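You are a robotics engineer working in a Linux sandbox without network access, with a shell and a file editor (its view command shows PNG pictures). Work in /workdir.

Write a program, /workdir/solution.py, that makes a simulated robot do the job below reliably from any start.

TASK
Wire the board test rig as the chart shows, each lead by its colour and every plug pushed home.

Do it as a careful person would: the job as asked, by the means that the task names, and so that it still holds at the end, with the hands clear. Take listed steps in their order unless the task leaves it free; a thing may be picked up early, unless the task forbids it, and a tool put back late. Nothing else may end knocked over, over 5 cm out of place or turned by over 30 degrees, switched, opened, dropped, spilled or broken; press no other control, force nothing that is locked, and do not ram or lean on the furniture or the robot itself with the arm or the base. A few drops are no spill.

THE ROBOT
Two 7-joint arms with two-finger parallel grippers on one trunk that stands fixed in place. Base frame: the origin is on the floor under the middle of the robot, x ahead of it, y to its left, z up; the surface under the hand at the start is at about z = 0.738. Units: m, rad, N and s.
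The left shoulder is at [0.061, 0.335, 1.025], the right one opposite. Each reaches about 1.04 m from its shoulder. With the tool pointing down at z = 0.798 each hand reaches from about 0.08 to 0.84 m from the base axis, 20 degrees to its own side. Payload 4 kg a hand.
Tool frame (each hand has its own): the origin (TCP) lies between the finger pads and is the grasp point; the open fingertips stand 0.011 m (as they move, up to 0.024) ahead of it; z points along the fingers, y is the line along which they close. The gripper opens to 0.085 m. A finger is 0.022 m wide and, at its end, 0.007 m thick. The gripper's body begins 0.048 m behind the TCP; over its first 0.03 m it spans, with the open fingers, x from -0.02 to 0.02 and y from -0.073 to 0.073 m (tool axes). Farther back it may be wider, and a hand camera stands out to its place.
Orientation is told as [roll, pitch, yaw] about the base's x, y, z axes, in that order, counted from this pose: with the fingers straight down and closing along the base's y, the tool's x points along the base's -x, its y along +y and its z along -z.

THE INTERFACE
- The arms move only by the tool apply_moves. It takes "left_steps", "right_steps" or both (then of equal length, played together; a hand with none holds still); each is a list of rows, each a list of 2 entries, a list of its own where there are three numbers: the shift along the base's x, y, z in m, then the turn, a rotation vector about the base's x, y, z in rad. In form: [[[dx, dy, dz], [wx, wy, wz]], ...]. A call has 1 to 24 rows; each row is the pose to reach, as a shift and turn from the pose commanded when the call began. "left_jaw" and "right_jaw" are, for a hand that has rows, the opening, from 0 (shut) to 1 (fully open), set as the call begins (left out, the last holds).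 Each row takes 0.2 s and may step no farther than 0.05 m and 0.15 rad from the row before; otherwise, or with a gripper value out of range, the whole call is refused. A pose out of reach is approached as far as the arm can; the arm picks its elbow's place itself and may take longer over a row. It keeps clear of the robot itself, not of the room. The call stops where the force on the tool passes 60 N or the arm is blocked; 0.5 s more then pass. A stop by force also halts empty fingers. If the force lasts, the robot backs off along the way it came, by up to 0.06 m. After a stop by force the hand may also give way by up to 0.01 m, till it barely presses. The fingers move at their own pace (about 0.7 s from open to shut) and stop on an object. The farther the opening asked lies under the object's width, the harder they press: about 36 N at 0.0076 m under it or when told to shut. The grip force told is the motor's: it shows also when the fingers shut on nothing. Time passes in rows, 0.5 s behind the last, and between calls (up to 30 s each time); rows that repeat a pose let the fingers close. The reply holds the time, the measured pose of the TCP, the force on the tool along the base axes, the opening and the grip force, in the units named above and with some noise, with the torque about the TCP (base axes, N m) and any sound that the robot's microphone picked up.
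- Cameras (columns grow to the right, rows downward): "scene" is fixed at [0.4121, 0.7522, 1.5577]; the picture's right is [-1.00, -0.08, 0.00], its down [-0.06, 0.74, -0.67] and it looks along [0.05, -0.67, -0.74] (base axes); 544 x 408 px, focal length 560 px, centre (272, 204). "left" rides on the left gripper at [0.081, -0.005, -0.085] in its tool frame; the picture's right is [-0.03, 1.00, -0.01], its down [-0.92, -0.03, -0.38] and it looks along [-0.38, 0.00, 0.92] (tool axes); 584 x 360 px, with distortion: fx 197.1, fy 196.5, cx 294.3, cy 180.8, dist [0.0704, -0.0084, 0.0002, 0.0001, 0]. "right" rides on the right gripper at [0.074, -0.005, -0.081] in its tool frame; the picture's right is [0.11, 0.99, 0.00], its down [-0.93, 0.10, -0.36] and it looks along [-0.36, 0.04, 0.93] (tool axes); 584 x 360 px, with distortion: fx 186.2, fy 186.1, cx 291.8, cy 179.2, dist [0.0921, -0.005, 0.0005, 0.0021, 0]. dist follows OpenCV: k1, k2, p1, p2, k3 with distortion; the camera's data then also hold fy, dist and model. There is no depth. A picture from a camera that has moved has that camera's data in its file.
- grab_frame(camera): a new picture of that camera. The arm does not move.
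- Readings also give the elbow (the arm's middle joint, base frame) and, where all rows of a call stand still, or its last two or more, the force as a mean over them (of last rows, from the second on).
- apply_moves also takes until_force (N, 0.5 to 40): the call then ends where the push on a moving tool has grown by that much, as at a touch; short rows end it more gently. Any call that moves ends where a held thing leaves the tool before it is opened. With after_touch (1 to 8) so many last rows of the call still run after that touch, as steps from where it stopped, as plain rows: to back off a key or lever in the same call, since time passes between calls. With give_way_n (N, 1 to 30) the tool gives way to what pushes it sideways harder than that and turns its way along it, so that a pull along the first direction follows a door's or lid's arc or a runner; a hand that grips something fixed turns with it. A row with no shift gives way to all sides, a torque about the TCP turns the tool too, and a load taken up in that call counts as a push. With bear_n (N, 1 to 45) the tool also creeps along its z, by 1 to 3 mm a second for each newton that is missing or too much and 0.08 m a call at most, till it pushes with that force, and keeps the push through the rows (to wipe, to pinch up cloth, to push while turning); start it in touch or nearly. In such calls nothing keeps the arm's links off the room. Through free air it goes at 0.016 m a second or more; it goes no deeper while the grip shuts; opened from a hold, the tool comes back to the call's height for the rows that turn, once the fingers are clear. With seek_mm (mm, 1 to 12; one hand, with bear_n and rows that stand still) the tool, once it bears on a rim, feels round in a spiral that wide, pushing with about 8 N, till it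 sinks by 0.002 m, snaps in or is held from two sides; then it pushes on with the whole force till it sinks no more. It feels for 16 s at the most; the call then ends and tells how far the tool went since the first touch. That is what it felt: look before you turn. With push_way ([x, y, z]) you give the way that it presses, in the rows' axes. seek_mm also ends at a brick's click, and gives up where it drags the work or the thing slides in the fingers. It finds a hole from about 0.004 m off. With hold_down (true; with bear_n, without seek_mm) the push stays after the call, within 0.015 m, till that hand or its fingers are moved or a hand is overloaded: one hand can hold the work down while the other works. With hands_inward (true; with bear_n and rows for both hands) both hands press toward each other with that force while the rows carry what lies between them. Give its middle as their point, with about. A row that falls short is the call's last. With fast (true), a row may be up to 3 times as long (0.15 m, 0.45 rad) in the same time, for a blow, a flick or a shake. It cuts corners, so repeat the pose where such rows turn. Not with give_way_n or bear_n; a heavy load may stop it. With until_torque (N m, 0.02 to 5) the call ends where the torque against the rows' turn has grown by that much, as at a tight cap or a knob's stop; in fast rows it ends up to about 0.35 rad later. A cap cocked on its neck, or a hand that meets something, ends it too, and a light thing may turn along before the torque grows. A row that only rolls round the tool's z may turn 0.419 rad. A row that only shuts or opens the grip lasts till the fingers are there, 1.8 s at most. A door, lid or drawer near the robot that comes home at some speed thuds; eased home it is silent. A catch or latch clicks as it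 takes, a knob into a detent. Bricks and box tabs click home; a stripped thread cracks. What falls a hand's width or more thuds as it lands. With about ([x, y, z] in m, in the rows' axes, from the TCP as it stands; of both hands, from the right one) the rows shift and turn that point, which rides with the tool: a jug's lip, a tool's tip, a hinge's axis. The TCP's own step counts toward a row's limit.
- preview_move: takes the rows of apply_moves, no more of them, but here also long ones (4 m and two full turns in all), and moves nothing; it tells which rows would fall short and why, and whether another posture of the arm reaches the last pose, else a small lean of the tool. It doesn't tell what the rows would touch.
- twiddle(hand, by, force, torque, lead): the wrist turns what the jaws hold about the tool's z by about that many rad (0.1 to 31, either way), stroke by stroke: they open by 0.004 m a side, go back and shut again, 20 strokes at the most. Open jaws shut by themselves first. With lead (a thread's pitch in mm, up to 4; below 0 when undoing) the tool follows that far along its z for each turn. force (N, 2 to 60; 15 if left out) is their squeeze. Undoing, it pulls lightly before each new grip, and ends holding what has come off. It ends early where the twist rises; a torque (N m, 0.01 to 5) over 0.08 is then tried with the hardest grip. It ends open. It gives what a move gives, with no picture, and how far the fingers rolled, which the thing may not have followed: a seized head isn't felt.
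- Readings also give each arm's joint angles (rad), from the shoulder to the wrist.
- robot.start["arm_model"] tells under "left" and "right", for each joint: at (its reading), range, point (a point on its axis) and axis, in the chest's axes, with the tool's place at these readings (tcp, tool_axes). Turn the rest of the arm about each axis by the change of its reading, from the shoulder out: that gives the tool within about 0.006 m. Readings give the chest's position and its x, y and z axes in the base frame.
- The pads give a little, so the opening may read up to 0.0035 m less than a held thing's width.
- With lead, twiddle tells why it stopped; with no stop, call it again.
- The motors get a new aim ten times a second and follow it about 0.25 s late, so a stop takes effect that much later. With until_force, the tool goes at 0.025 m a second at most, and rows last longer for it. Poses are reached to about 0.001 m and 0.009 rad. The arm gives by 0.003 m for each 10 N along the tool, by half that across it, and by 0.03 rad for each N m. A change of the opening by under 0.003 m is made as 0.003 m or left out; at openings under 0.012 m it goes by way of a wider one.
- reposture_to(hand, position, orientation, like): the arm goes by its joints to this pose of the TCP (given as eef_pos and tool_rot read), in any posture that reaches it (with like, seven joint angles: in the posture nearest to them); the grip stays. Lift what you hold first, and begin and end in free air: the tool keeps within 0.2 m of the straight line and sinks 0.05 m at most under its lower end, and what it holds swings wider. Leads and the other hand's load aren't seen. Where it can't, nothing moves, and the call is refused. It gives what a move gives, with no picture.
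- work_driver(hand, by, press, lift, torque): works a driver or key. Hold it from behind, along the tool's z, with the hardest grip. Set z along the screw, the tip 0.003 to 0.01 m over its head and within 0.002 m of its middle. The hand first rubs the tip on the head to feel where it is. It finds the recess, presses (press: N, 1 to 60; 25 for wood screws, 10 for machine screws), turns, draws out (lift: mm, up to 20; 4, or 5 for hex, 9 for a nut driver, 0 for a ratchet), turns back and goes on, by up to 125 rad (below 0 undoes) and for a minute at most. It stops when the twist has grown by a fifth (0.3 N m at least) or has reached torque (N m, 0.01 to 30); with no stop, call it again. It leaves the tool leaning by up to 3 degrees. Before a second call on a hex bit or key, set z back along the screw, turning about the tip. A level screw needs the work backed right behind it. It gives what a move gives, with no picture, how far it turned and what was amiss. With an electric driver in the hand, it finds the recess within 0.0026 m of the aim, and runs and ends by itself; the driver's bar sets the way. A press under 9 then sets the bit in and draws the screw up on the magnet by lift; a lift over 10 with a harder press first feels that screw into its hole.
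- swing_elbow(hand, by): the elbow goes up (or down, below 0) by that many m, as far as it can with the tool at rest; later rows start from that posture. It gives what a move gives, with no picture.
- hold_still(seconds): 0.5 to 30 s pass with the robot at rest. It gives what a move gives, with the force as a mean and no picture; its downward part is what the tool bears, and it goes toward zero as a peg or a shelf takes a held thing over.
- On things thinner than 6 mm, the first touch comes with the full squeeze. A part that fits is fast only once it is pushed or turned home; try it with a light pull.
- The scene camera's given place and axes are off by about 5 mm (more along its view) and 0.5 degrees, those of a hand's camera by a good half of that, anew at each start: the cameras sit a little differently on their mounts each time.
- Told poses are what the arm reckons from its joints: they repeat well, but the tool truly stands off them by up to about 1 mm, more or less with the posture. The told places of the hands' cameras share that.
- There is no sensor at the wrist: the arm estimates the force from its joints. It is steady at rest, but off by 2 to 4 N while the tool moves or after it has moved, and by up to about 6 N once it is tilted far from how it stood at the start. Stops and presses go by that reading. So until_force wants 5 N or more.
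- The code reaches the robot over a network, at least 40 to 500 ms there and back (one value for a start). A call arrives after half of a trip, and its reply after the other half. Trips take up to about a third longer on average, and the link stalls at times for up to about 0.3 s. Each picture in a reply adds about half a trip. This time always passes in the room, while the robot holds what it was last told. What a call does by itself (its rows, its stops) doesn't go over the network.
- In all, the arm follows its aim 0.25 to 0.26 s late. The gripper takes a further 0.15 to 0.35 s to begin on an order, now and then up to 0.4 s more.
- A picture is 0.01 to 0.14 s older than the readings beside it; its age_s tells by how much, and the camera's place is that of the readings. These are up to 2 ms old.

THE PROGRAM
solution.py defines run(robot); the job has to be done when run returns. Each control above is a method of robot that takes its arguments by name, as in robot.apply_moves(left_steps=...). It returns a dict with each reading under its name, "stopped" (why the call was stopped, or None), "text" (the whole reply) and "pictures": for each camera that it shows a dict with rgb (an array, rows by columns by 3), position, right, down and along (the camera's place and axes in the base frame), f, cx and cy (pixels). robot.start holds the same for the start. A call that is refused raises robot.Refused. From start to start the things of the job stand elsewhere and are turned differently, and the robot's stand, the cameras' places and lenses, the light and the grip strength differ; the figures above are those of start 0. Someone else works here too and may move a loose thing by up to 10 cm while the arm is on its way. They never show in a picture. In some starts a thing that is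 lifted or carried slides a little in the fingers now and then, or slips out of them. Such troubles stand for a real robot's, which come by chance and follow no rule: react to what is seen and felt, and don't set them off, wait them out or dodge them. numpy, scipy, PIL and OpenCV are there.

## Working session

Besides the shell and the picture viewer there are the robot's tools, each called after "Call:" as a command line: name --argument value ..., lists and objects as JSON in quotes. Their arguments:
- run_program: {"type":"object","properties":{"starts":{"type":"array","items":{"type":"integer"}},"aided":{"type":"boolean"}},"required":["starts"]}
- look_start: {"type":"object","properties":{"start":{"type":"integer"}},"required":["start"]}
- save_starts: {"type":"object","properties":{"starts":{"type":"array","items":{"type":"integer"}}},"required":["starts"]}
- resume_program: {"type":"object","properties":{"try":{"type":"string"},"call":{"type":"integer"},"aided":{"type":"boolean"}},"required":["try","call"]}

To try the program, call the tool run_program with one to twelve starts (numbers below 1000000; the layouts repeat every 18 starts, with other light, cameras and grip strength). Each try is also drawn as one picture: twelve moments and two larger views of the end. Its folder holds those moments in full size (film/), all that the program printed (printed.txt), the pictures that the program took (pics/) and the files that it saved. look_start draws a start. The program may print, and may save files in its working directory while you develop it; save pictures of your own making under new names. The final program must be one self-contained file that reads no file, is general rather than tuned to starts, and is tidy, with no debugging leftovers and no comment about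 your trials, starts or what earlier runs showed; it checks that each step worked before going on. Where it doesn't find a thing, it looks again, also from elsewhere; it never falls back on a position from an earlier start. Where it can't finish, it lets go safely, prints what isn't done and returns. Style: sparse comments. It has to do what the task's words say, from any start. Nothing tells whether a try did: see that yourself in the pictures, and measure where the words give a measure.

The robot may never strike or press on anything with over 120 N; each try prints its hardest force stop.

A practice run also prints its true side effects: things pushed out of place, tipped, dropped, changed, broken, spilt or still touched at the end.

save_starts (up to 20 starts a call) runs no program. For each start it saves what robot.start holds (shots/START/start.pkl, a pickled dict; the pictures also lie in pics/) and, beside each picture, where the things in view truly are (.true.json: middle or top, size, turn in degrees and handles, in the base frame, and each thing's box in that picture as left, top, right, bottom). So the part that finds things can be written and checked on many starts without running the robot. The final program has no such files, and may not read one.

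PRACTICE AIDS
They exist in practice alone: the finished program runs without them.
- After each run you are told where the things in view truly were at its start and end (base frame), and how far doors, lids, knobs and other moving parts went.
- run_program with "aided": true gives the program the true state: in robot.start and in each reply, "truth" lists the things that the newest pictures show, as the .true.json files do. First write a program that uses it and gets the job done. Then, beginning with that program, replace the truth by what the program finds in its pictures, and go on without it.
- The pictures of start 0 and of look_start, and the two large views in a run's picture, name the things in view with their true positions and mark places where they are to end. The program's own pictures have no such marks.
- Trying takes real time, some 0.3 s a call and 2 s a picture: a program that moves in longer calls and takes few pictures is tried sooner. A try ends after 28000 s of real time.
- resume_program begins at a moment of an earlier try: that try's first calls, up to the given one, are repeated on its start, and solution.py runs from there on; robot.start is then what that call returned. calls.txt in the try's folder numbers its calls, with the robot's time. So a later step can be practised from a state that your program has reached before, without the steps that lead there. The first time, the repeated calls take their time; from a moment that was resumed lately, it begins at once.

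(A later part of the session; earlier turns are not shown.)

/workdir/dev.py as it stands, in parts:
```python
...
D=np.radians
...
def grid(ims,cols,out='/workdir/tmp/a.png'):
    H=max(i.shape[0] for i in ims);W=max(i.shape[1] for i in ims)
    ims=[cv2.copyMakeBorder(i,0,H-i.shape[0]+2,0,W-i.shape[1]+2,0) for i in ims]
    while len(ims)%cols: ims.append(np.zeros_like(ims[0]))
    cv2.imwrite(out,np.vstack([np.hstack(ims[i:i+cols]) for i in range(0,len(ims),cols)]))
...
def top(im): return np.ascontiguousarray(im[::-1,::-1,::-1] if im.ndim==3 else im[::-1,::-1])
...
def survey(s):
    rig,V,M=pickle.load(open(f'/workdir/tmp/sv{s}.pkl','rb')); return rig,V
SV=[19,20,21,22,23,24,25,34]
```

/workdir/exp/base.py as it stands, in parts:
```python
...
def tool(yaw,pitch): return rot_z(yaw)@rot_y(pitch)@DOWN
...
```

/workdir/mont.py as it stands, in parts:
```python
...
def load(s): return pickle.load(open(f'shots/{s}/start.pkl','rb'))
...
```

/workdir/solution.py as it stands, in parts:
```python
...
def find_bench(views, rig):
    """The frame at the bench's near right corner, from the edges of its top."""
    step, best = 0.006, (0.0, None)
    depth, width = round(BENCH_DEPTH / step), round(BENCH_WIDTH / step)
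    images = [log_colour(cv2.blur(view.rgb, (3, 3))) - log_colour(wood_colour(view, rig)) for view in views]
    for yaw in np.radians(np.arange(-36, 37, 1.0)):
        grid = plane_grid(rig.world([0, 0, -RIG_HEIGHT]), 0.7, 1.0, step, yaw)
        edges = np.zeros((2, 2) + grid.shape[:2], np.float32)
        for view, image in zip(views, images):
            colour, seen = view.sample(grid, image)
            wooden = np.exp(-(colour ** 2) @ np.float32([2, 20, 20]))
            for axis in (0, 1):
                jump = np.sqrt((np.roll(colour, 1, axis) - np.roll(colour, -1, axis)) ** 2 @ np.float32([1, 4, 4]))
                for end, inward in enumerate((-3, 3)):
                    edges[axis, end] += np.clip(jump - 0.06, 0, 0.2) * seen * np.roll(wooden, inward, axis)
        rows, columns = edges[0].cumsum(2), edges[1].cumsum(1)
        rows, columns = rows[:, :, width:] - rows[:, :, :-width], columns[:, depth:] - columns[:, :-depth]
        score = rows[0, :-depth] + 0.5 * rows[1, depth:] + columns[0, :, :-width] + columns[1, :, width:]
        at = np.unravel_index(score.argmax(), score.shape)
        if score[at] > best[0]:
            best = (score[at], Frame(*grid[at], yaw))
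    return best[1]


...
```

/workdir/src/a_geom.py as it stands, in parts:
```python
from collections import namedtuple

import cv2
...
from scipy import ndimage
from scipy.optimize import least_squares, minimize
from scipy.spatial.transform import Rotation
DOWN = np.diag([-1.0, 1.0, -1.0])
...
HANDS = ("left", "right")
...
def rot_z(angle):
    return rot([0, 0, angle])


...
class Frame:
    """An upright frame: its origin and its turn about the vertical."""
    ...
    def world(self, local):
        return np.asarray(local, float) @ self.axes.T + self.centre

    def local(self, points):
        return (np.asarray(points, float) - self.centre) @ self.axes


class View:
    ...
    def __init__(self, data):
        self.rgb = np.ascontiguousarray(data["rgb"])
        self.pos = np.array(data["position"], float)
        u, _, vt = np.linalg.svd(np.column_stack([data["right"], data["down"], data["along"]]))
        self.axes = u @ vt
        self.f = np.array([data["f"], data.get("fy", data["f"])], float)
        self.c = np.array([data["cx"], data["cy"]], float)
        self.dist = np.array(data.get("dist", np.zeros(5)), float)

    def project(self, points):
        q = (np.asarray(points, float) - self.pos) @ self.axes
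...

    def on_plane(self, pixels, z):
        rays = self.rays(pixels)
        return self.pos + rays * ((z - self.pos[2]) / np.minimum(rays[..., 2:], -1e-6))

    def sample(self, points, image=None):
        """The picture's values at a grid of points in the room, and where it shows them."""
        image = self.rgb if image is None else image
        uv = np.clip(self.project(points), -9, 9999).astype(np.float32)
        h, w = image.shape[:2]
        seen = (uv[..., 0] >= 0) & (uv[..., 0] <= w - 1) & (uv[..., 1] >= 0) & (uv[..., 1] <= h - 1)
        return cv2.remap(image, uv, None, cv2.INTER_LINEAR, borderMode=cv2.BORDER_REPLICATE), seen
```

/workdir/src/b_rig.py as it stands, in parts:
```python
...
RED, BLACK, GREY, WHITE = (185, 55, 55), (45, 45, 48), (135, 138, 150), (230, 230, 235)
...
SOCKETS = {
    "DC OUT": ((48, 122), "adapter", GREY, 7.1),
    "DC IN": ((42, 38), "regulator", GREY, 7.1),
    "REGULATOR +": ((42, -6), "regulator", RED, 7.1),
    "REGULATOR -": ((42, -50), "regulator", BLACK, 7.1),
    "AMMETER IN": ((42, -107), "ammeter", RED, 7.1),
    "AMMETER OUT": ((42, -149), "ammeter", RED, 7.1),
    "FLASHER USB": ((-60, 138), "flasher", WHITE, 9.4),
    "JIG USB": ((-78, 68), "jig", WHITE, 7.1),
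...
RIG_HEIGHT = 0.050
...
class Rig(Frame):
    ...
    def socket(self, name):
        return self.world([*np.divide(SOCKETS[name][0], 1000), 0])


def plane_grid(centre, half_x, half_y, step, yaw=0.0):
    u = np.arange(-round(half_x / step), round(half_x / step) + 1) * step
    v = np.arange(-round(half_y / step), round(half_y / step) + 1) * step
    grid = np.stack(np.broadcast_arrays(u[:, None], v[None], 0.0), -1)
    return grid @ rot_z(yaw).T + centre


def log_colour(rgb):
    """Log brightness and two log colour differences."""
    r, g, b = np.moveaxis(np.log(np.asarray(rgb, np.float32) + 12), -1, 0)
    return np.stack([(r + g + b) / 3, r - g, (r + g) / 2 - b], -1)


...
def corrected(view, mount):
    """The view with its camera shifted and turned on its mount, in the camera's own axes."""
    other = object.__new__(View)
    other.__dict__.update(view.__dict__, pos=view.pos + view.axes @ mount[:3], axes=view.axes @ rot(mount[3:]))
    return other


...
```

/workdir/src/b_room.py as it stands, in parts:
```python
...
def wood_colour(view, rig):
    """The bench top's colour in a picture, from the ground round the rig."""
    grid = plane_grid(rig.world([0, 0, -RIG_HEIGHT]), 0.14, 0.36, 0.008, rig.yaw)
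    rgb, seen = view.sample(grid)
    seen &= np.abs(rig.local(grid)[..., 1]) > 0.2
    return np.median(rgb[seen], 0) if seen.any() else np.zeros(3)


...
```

View /workdir/tmp/a.png

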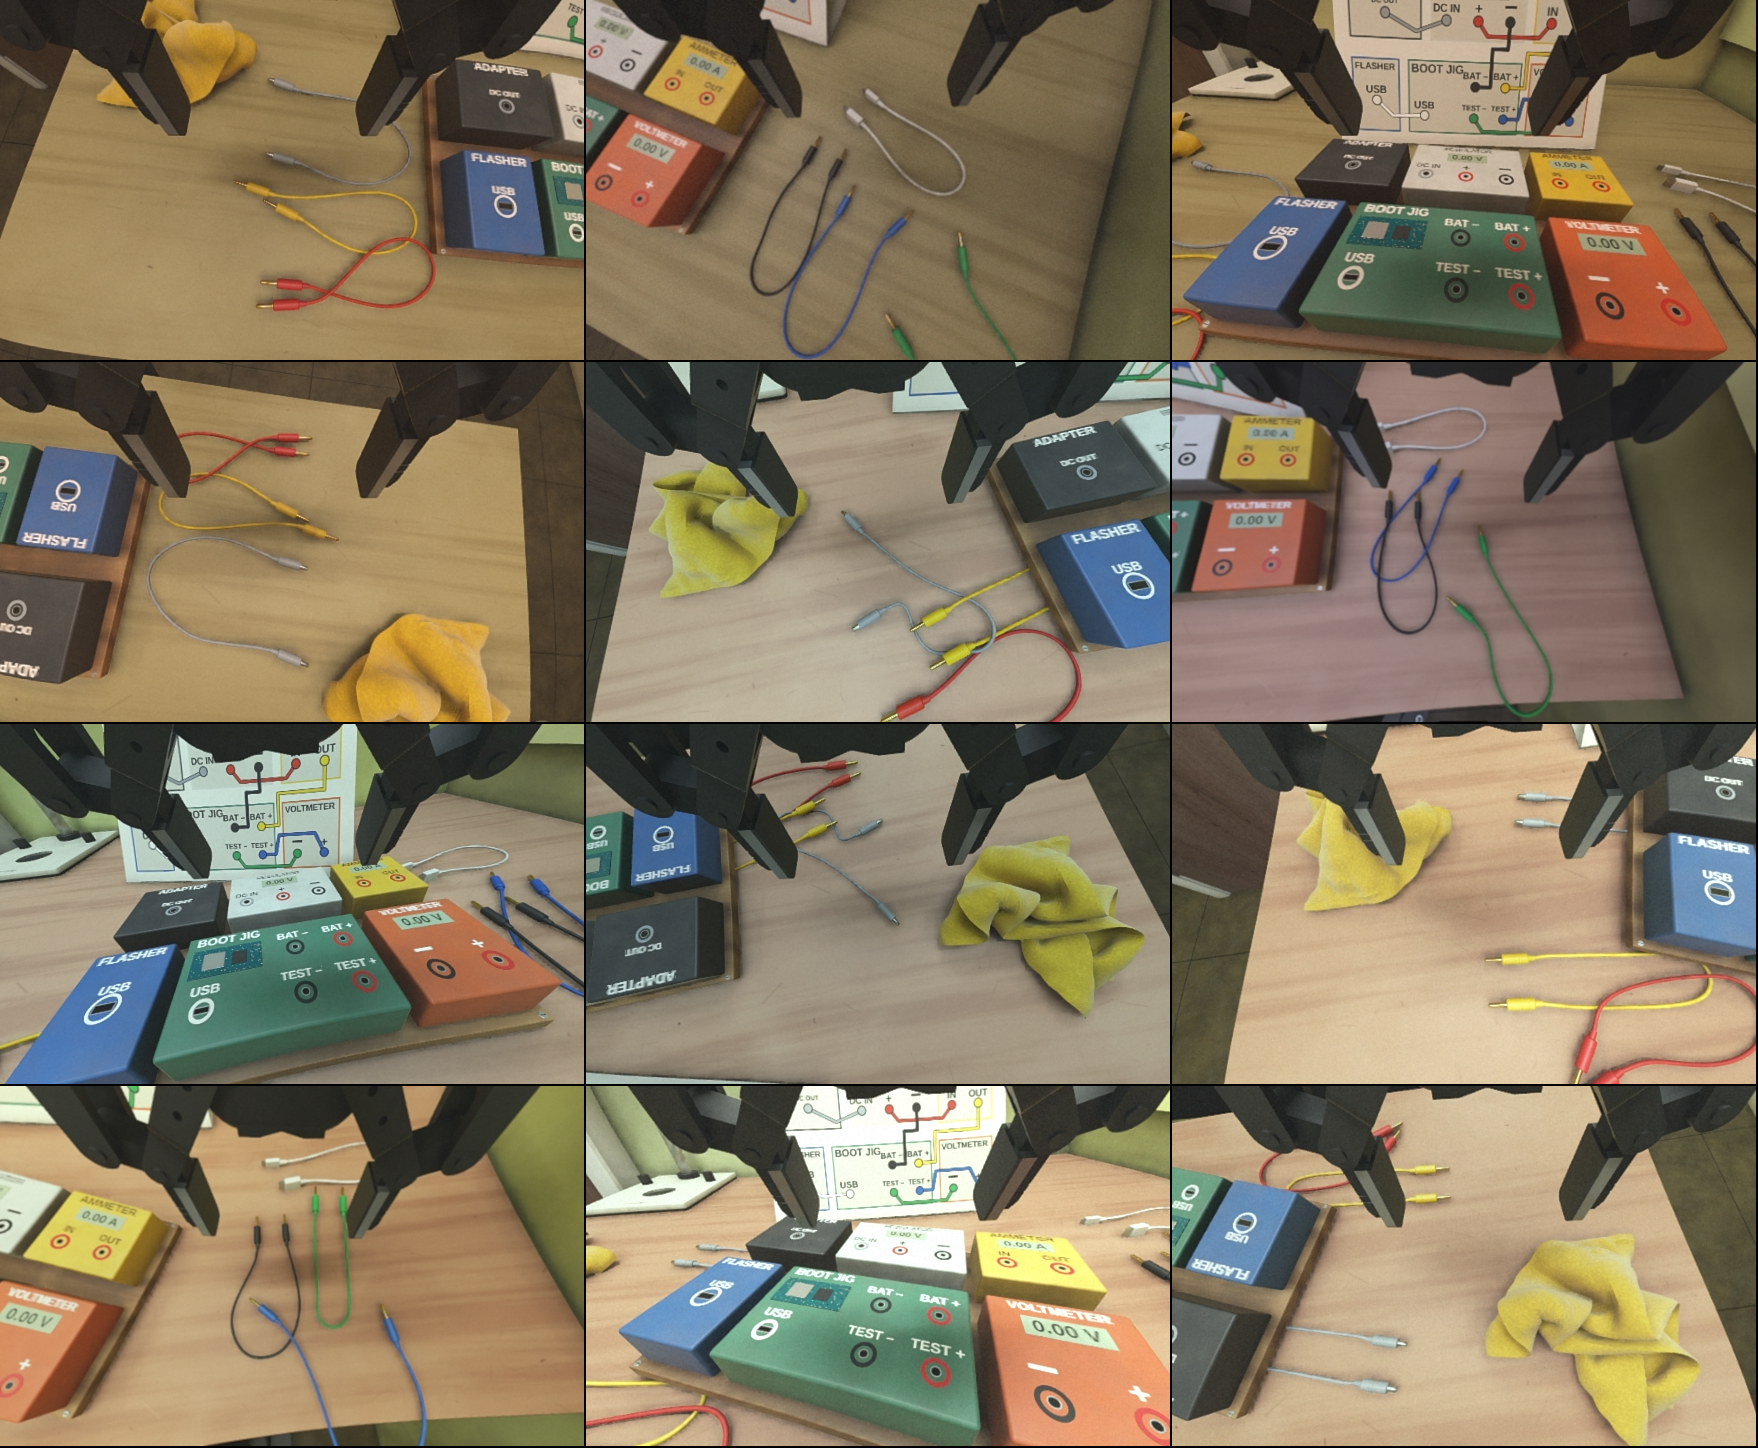

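```bash
cd /workdir; cat >> dev.py <<'E'
import json,glob
def truth(s):
    T={}
    for k in (s,s%18):
        for f in glob.glob(f'/workdir/shots/{k}/pics/*.true.json'):
            d=json.load(open(f)); d=d['things'] if isinstance(d,dict) else d
            for t in d:
                if 'plug' in t['name'] and not any(n==t['name'] and np.hypot(x-t['centre'][0],y-t['centre'][1])<0.005 for n,x,y in T): T[(t['name'],*t['centre'][:2])]=t
    return list(T.values())
E
cat > t8.py <<'E'
from dev import *
import collections
S=collections.defaultdict(list); ims=[]
print(truth(19)[0])
for s in SV:
    rig,V=survey(s)
    for t in truth(s):
        c=np.array([*t['centre'][:2],rig.table+0.005]); first=True
        for v in (V[0],V[1],V[5],V[9]):
            uv=v.project(c)
            if not(120<uv[0]<460 and 20<uv[1]<215): continue
            G=plane_grid(c,0.03,0.03,0.001); im=v.sample(G)[0]; L=log_colour(im)
            S[t['name'].split()[0]].append(np.r_[L[29:32,29:32].mean((0,1))-np.median(L,(0,1)),np.median(L,(0,1))])
            if first and s in (19,22,23,34): ims.append(top(v.sample(plane_grid(c,0.03,0.03,0.0004))[0])); first=False
    W=[]
    for v in V[2:5]+V[6:9]:
        G=plane_grid(rig.world([0.06,0,0]),0.03,0.05,0.004,rig.yaw); W.append(log_colour(wood_colour(v,rig))-log_colour(np.median(v.sample(G)[0],(0,1))))
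    print(s,np.median(W,0).round(2),np.std(W,0).round(2))
for k,x in S.items(): print(k,len(x),*np.percentile(x,[3,50,97],axis=0)[:,:3].T.round(2))
grid(ims,12)
E
python3 t8.py
```

```text
{'name': 'grey barrel plug', 'centre': [0.528, 0.422, 0.747], 'size': [0.01, 0.01, 0.036], 'yaw': -18.0, 'tilt': 90, 'foot_top_z': [0.742, 0.752], 'box': [128, 313, 156, 327]}
19 [-0.45  0.08  0.28] [0.03 0.01 0.04]
20 [-0.26  0.05  0.34] [0.1  0.08 0.15]
21 [-0.27  0.13  0.21] [0.1  0.13 0.21]
22 [-0.46  0.12  0.44] [0.28 0.03 0.15]
23 [-0.34  0.21  0.22] [0.35 0.06 0.05]
24 [-0.33  0.06  0.3 ] [0.37 0.07 0.1 ]
25 [-0.34  0.19  0.29] [0.19 0.07 0.08]
34 [-0.48  0.14  0.22] [0.28 0.05 0.08]
grey 24 [0.01 0.13 0.26] [-0.2  -0.11 -0.06] [-0.4  -0.31 -0.23]
red 7 [-0.43 -0.15 -0.09] [0.6  0.65 0.7 ] [0.07 0.08 0.3 ]
yellow 19 [-0.11  0.03  0.13] [-0.09  0.02  0.09] [0.41 0.57 0.98]
black 24 [-0.68 -0.61 -0.39] [-0.24 -0.06 -0.  ] [-0.36 -0.21 -0.15]
blue 14 [-0.34 -0.15 -0.02] [-0.54 -0.37 -0.27] [-0.94 -0.84 -0.7 ]
```

View /workdir/tmp/a.png

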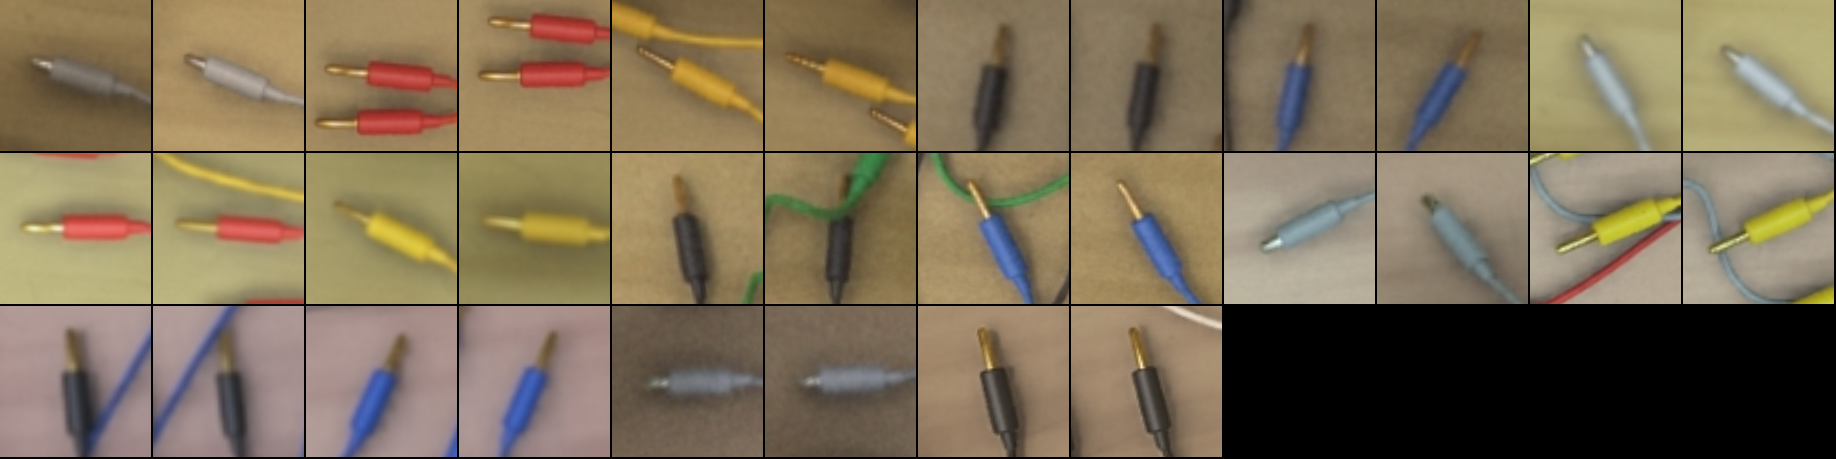

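```bash
cd /workdir; cat > t8.py <<'E'
from dev import *
rig,V=survey(23)
def face(v,p,res=0.0005):
    u=np.arange(0.225,-0.225,-res); w=np.arange(0.31,-0.01,-res)
    P=np.stack(np.broadcast_arrays(w[:,None]*np.sin(p[3]),u[None],w[:,None]*np.cos(p[3])),-1)
    return v.sample(Frame(p[0],p[1],rig.table,p[2]).world(P))[0]
# stereo fit of the plane
def cost(p):
    a,b=[cv2.GaussianBlur(face(v,[p[0],0.15,p[1],p[2]],0.002).astype(np.float32).mean(2),(0,0),1) for v in (V[2],V[6])]
    m=(cv2.erode(cv2.medianBlur(a.astype(np.uint8),11),np.ones((9,9)))>100)&(cv2.erode(cv2.medianBlur(b.astype(np.uint8),11),np.ones((9,9)))>100); m[-12:]=0
    a=a-cv2.blur(a,(11,11)); b=b-cv2.blur(b,(11,11)); return -np.corrcoef(a[m],b[m])[0,1]
best=min(((cost([x,y,D(28)]),x,y) for x in np.arange(0.64,0.76,0.01) for y in D(np.arange(-10,10,2))))
r=minimize(cost,[best[1],best[2],D(28)],method='Nelder-Mead'); print(r.x,np.degrees(r.x[1:]),r.fun)
ims=[face(v,[r.x[0],0.15,r.x[1],r.x[2]])[...,::-1] for v in (V[2],V[6])]
grid(ims,2)
E
python3 t8.py
```

```text
[ 0.6683 -0.1304  0.5234] [-7.474  29.9908] -0.9577309118061215
```

View /workdir/tmp/a.png

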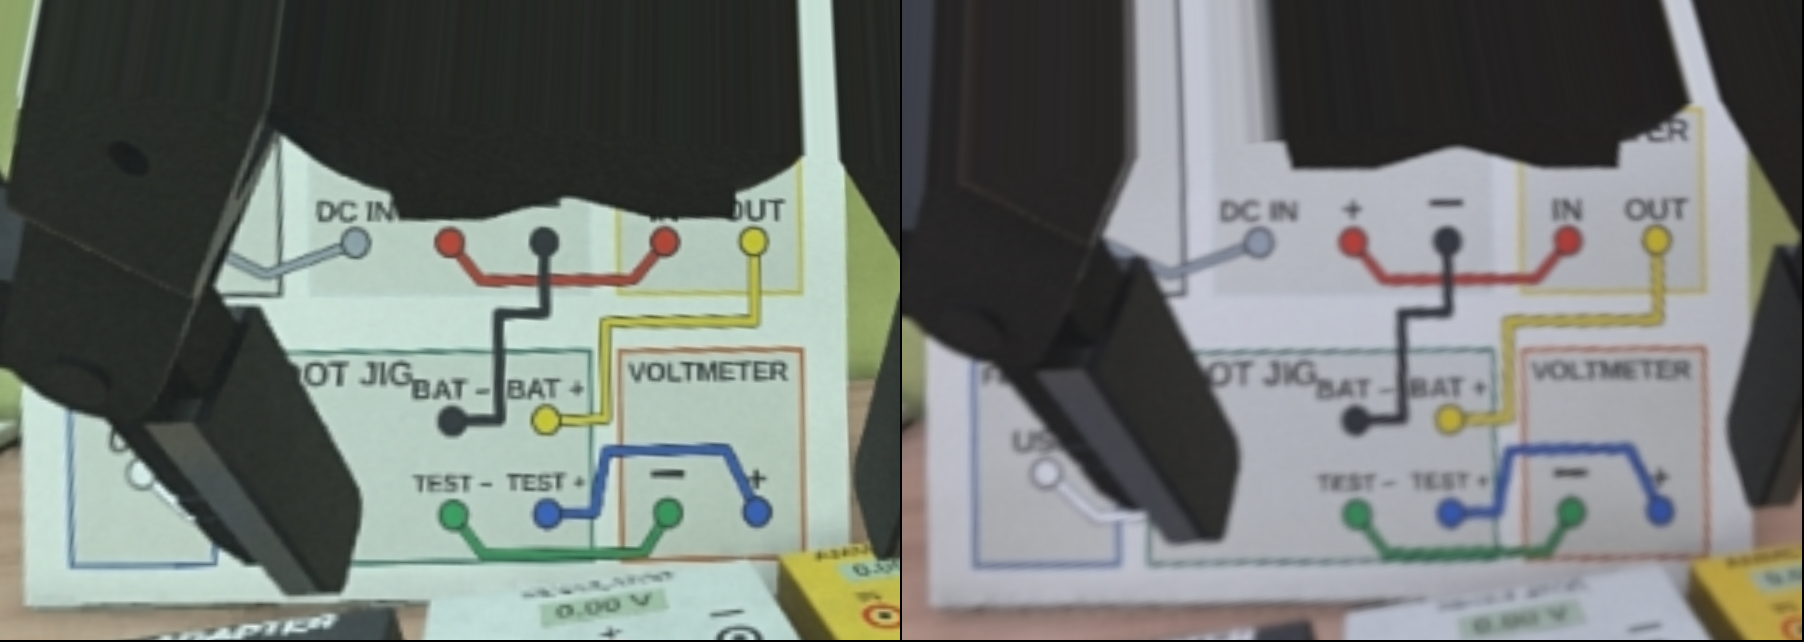

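```bash
cd /workdir; python3 - <<'E'
import pickle
C=pickle.load(open('/workdir/runs/018_start0/calls.pkl','rb')); seen=set()
for n,kw,r,t in C:
    for x in r.get('truth',[]):
        if x['name'] not in seen and ('white' in x['name'] or 'black b' in x['name']): seen.add(x['name']); print(x)
p='/workdir/src/a_geom.py'; t=open(p).read()
t=t.replace("from collections import namedtuple\n","from collections import namedtuple\n")
t=t.replace('''    def on_plane(self''','''    def all_rays(self):
        h, w = self.rgb.shape[:2]
        coarse = np.stack(np.meshgrid(*[(np.arange(n // 4) + 0.5) * n / (n // 4) - 0.5 for n in (w, h)]), -1)
        return cv2.resize(self.rays(coarse), (w, h))

    def past_fingers(self, rays):
        """Which rays the camera's own gripper lets by."""
        if self.tool is None:
            return np.ones(rays.shape[:-1], bool)
        eye, rays = (self.pos - self.tool[0]) @ self.tool[1], rays @ self.tool[1]
        front, back = [eye + rays * ((x - eye[0]) / np.minimum(rays[..., :1], -1e-6)) for x in (0.012, -0.012)]
        end = 0.027 - 1.75 * self.width ** 2
        inside = np.abs(back[..., 1]) < np.minimum(self.width / 2 - 0.003, 0.065 + front[..., 2])
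        outside = np.abs(front[..., 1]) > self.width / 2 + 0.014 + 0.55 * (end - front[..., 2])
        return (front[..., 2] > end) | (inside | outside) & (front[..., 2] > -0.04)

    def on_plane(self''')
t=t.replace('''        self.dist = np.array(data.get("dist", np.zeros(5)), float)
''','''        self.dist = np.array(data.get("dist", np.zeros(5)), float)
        self.tool, self.width = None, None
''')
open(p,'w').write(t)
E
cat > src/b_room.py <<'E'
from b_rig import *

BENCH_DEPTH, BENCH_WIDTH = 0.79, 1.24
CHART_WIDTH, CHART_HEIGHT, CHART_DEPTH, CHART_LEAN = 0.42, 0.265, 0.195, np.radians(30)
# The chart draws the rig: scale, and the place of the rig's middle, up its face and to the left.
CHART_SCALE, CHART_MIDDLE = np.array([1.107, 1.075]), np.array([0.142, 0.0])
INKS = {"red": (190, 55, 55), "black": (45, 48, 55), "yellow": (210, 190, 55), "green": (55, 145, 85), "blue": (55, 90, 185)}
BANANA_SOCKETS = [name for name, socket in SOCKETS.items() if socket[2] in (RED, BLACK)]
MODULE_BOX = np.array([[-0.1, -0.17, -RIG_HEIGHT], [0.1, 0.17, 0]])
BOARD_BOX = np.array([[-0.11, -0.18, -RIG_HEIGHT], [0.11, 0.18, 0.012 - RIG_HEIGHT]])


def hits_box(frame, box, origin, rays, margin):
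    origin, rays = frame.local(origin), rays @ frame.axes + 1e-9
    near, far = (box[0] - margin - origin) / rays, (box[1] + margin - origin) / rays
    return np.minimum(near, far).max(-1).clip(0) < np.maximum(near, far).min(-1)


def past_rig(view, rig, rays):
    return ~hits_box(rig, MODULE_BOX, view.pos, rays, 0.003) & ~hits_box(rig, BOARD_BOX, view.pos, rays, 0.003)


def find_bench(views, rig):
    """The frame at the bench's near right corner, from the edges of its top."""
    step, best, images = 0.006, (0.0, None), []
    depth, width = round(BENCH_DEPTH / step), round(BENCH_WIDTH / step)
    for view in views:
        rays = view.all_rays()
        clear = view.past_fingers(rays) & past_rig(view, rig, rays)
        x, y, _ = np.abs(rig.local(view.on_plane(rays, rig.table))).transpose(2, 0, 1)
        beside = clear & (x < 0.14) & (y < 0.4)
        if beside.sum() > 500:
            image = log_colour(cv2.blur(view.rgb, (3, 3))) - log_colour(np.median(view.rgb[beside], 0))
            images.append((view, np.where(clear[..., None], image, np.nan)))
    for yaw in np.radians(np.arange(-30, 31, 1.0)):
        grid = plane_grid(rig.world([0, 0, -RIG_HEIGHT]) + 0.125 * rot_z(yaw)[:, 0], 0.54, 0.85, step, yaw)
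        edges = np.zeros((2, 2) + grid.shape[:2], np.float32)
        looks = np.ones((2, 1) + grid.shape[:2], np.float32)
        for view, image in images:
            colour, seen = view.sample(grid, image)
            wooden = np.exp(-(colour ** 2) @ np.float32([2, 20, 20]))
            for axis in (0, 1):
                jump = np.sqrt((np.roll(colour, 1, axis) - np.roll(colour, -1, axis)) ** 2 @ np.float32([1, 4, 4]))
                looks[axis] += seen & np.isfinite(jump)
                for end, inward in enumerate((-3, 3)):
                    edges[axis, end] += np.nan_to_num(np.clip(jump - 0.06, 0, 0.2) * seen * np.roll(wooden, inward, axis))
        edges /= looks
        rows, columns = edges[0].cumsum(2), edges[1].cumsum(1)
        rows, columns = rows[:, :, width:] - rows[:, :, :-width], columns[:, depth:] - columns[:, :-depth]
        score = rows[0, :-depth] + 0.5 * rows[1, depth:] + columns[0, :, :-width] + columns[1, :, width:]
        at = np.unravel_index(score.argmax(), score.shape)
        if score[at] > best[0]:
            best = (score[at], Frame(*grid[at], yaw))
    return best[1]


def chart_dots():
    """Where the chart marks the banana sockets, in the frame at the middle of its foot."""
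    up, left = (np.array([SOCKETS[name][0] for name in BANANA_SOCKETS]) / 1000 * CHART_SCALE + CHART_MIDDLE).T
    return np.column_stack([up * np.sin(CHART_LEAN), left, up * np.cos(CHART_LEAN)])


def find_chart(views, rig, bench):
    """The chart's frame, from the pattern of its dots."""
    images = []
    for view in views:
        paper = np.log(view.rgb.min(-1) + np.float32(12))
        blobs = cv2.GaussianBlur(paper, (0, 0), 6) - cv2.GaussianBlur(paper, (0, 0), 2)
        images.append(np.clip(blobs, 0, 0.4) * view.past_fingers(view.all_rays()))

    def score(places, yaw):
        points = places.reshape(-1, 1, 3) + chart_dots() @ rot_z(yaw).T
        return np.sqrt(sum(np.multiply(*view.sample(points, image)) for view, image in zip(views, images))).mean(1)

    places = plane_grid(rig.world([0, 0, -RIG_HEIGHT]) + 0.22 * bench.axes[:, 0], 0.14, 0.25, 0.005, bench.yaw).reshape(-1, 3)
    yaws = bench.yaw + np.radians(np.arange(-30, 31, 2.0))
    scores = np.array([score(places, yaw) for yaw in yaws])
    turn, at = np.unravel_index(scores.argmax(), scores.shape)
    start = np.array([*places[at, :2], yaws[turn]])
    x, y, yaw = minimize(lambda p: -score(np.array([*p[:2], rig.table]), p[2])[0], start, method="Nelder-Mead", options={
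        "initial_simplex": start + np.vstack([np.zeros(3), np.diag([0.003, 0.003, 0.02])])}).x
    return Frame(x, y, rig.table, yaw)


def read_chart(views, chart):
    """The two sockets of each lead, or None where the chart can't be made out."""
    dots = chart.world(chart_dots())
    ring = np.array([[np.sin(CHART_LEAN) * np.sin(a), np.cos(a), np.cos(CHART_LEAN) * np.sin(a)]
                     for a in np.linspace(0, 2 * np.pi, 16, endpoint=False)]) @ chart.axes.T
    total, count = 0, 0
    for view in views:
        ink, paper = [view.sample(dots[:, None] + radius * ring) for radius in (0.003, 0.013)]
        seen = paper[1].all(1) & view.past_fingers(dots[:, None] + 0.013 * ring - view.pos).all(1)
        total += seen[:, None] * (log_colour(ink[0].mean(1)) - log_colour(np.percentile(paper[0], 70, axis=1)))
        count += seen[:, None]
    if not np.all(count):
        return None
    inks = np.repeat(log_colour(list(INKS.values())) - log_colour([195] * 3), 2, 0)
    tints = total / np.maximum(np.linalg.norm(total, axis=1, keepdims=True), 0.4 * count)
    likeness = tints @ inks.T / np.linalg.norm(inks, axis=1)
    order = linear_sum_assignment(-likeness.T)[1]
    if likeness[order, range(len(order))].min() < 0.8:
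        return None
    wiring = {colour: [BANANA_SOCKETS[i] for i in pair] for colour, pair in zip(INKS, order.reshape(-1, 2))}
    return {**wiring, "grey": ["DC OUT", "DC IN"], "white": ["FLASHER USB", "JIG USB"]}
E
python3 - <<'E'
p='/workdir/src/a_geom.py'; t=open(p).read()
t=t.replace("least_squares, minimize","least_squares, linear_sum_assignment, minimize")
t=t.replace('''    def on_plane(self, pixels, z):
        rays = self.rays(pixels)
''','''    def on_plane(self, rays, z):
''')
open(p,'w').write(t)
E
cat > t8.py <<'E'
from dev import *
import b_room
ims=[]
for s in SV:
    rig,V,M=pickle.load(open(f'/workdir/tmp/sv{s}.pkl','rb')); t=time.time()
    st,W=start(s)
    for h in HANDS:
        W[h]=corrected(W[h],M[h]); W[h].tool=(np.array(st[h+'_eef_pos']),DOWN); W[h].width=0.085
    B=find_bench(list(W.values())+[V[4],V[8]],rig); t1=time.time()-t
    C=find_chart([V[2],V[6],W['left'],W['right']],rig,B)
    w=read_chart([V[2],V[6],W['left'],W['right']],C)
    print(s,B.centre[:2],round(np.degrees(B.yaw)),B.local(C.centre),round(np.degrees(C.yaw-B.yaw)),round(t1,1),round(time.time()-t,1),w and [w[k] for k in INKS])
    rig.bench,rig.chart=B,C; pickle.dump((rig,V,M),open(f'tmp/sv{s}.pkl','wb'))
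    for v in (V[2],):
        im=v.rgb.copy(); R=v.all_rays(); im[~v.past_fingers(R),0]=160; im[~past_rig(v,rig,R),2]=200
        for p in v.project(C.world(np.vstack([chart_dots(),[[0,0.21,0],[0,-0.21,0]]]))): cv2.circle(im,tuple(p.round().astype(int)),1,(255,0,255),-1)
        ims.append(top(im))
grid(ims[:6],3)
E
python3 t8.py
```

```text
{'name': 'black banana plug', 'centre': [0.517, -0.289, 0.743], 'size': [0.01, 0.01, 0.043], 'yaw': -104.0, 'tilt': 90, 'foot_top_z': [0.738, 0.747]}
19 [ 0.1957 -0.5157] -7 [0.406  0.6102 0.    ] 4 1.6 2.1 None
20 [ 0.4273 -0.6185] 9 [0.4039 0.6415 0.    ] -4 1.6 2.1 None
21 [ 0.2323 -0.5349] -11 [0.4196 0.6068 0.    ] 4 1.5 1.9 None
22 [ 0.231  -0.5389] -4 [0.398  0.5894 0.    ] 2 1.6 2.0 None
23 [ 0.3466 -0.5572] 7 [0.4106 0.6662 0.    ] -14 1.5 1.9 None
24 [ 0.272  -0.5604] 2 [0.3973 0.6137 0.    ] -1 1.5 1.9 None
25 [ 0.3259 -0.5248] 7 [0.423  0.6129 0.    ] -1 1.6 2.0 None
34 [ 0.4869 -0.568 ] 13 [0.4169 0.5837 0.    ] 4 1.6 2.1 None
```

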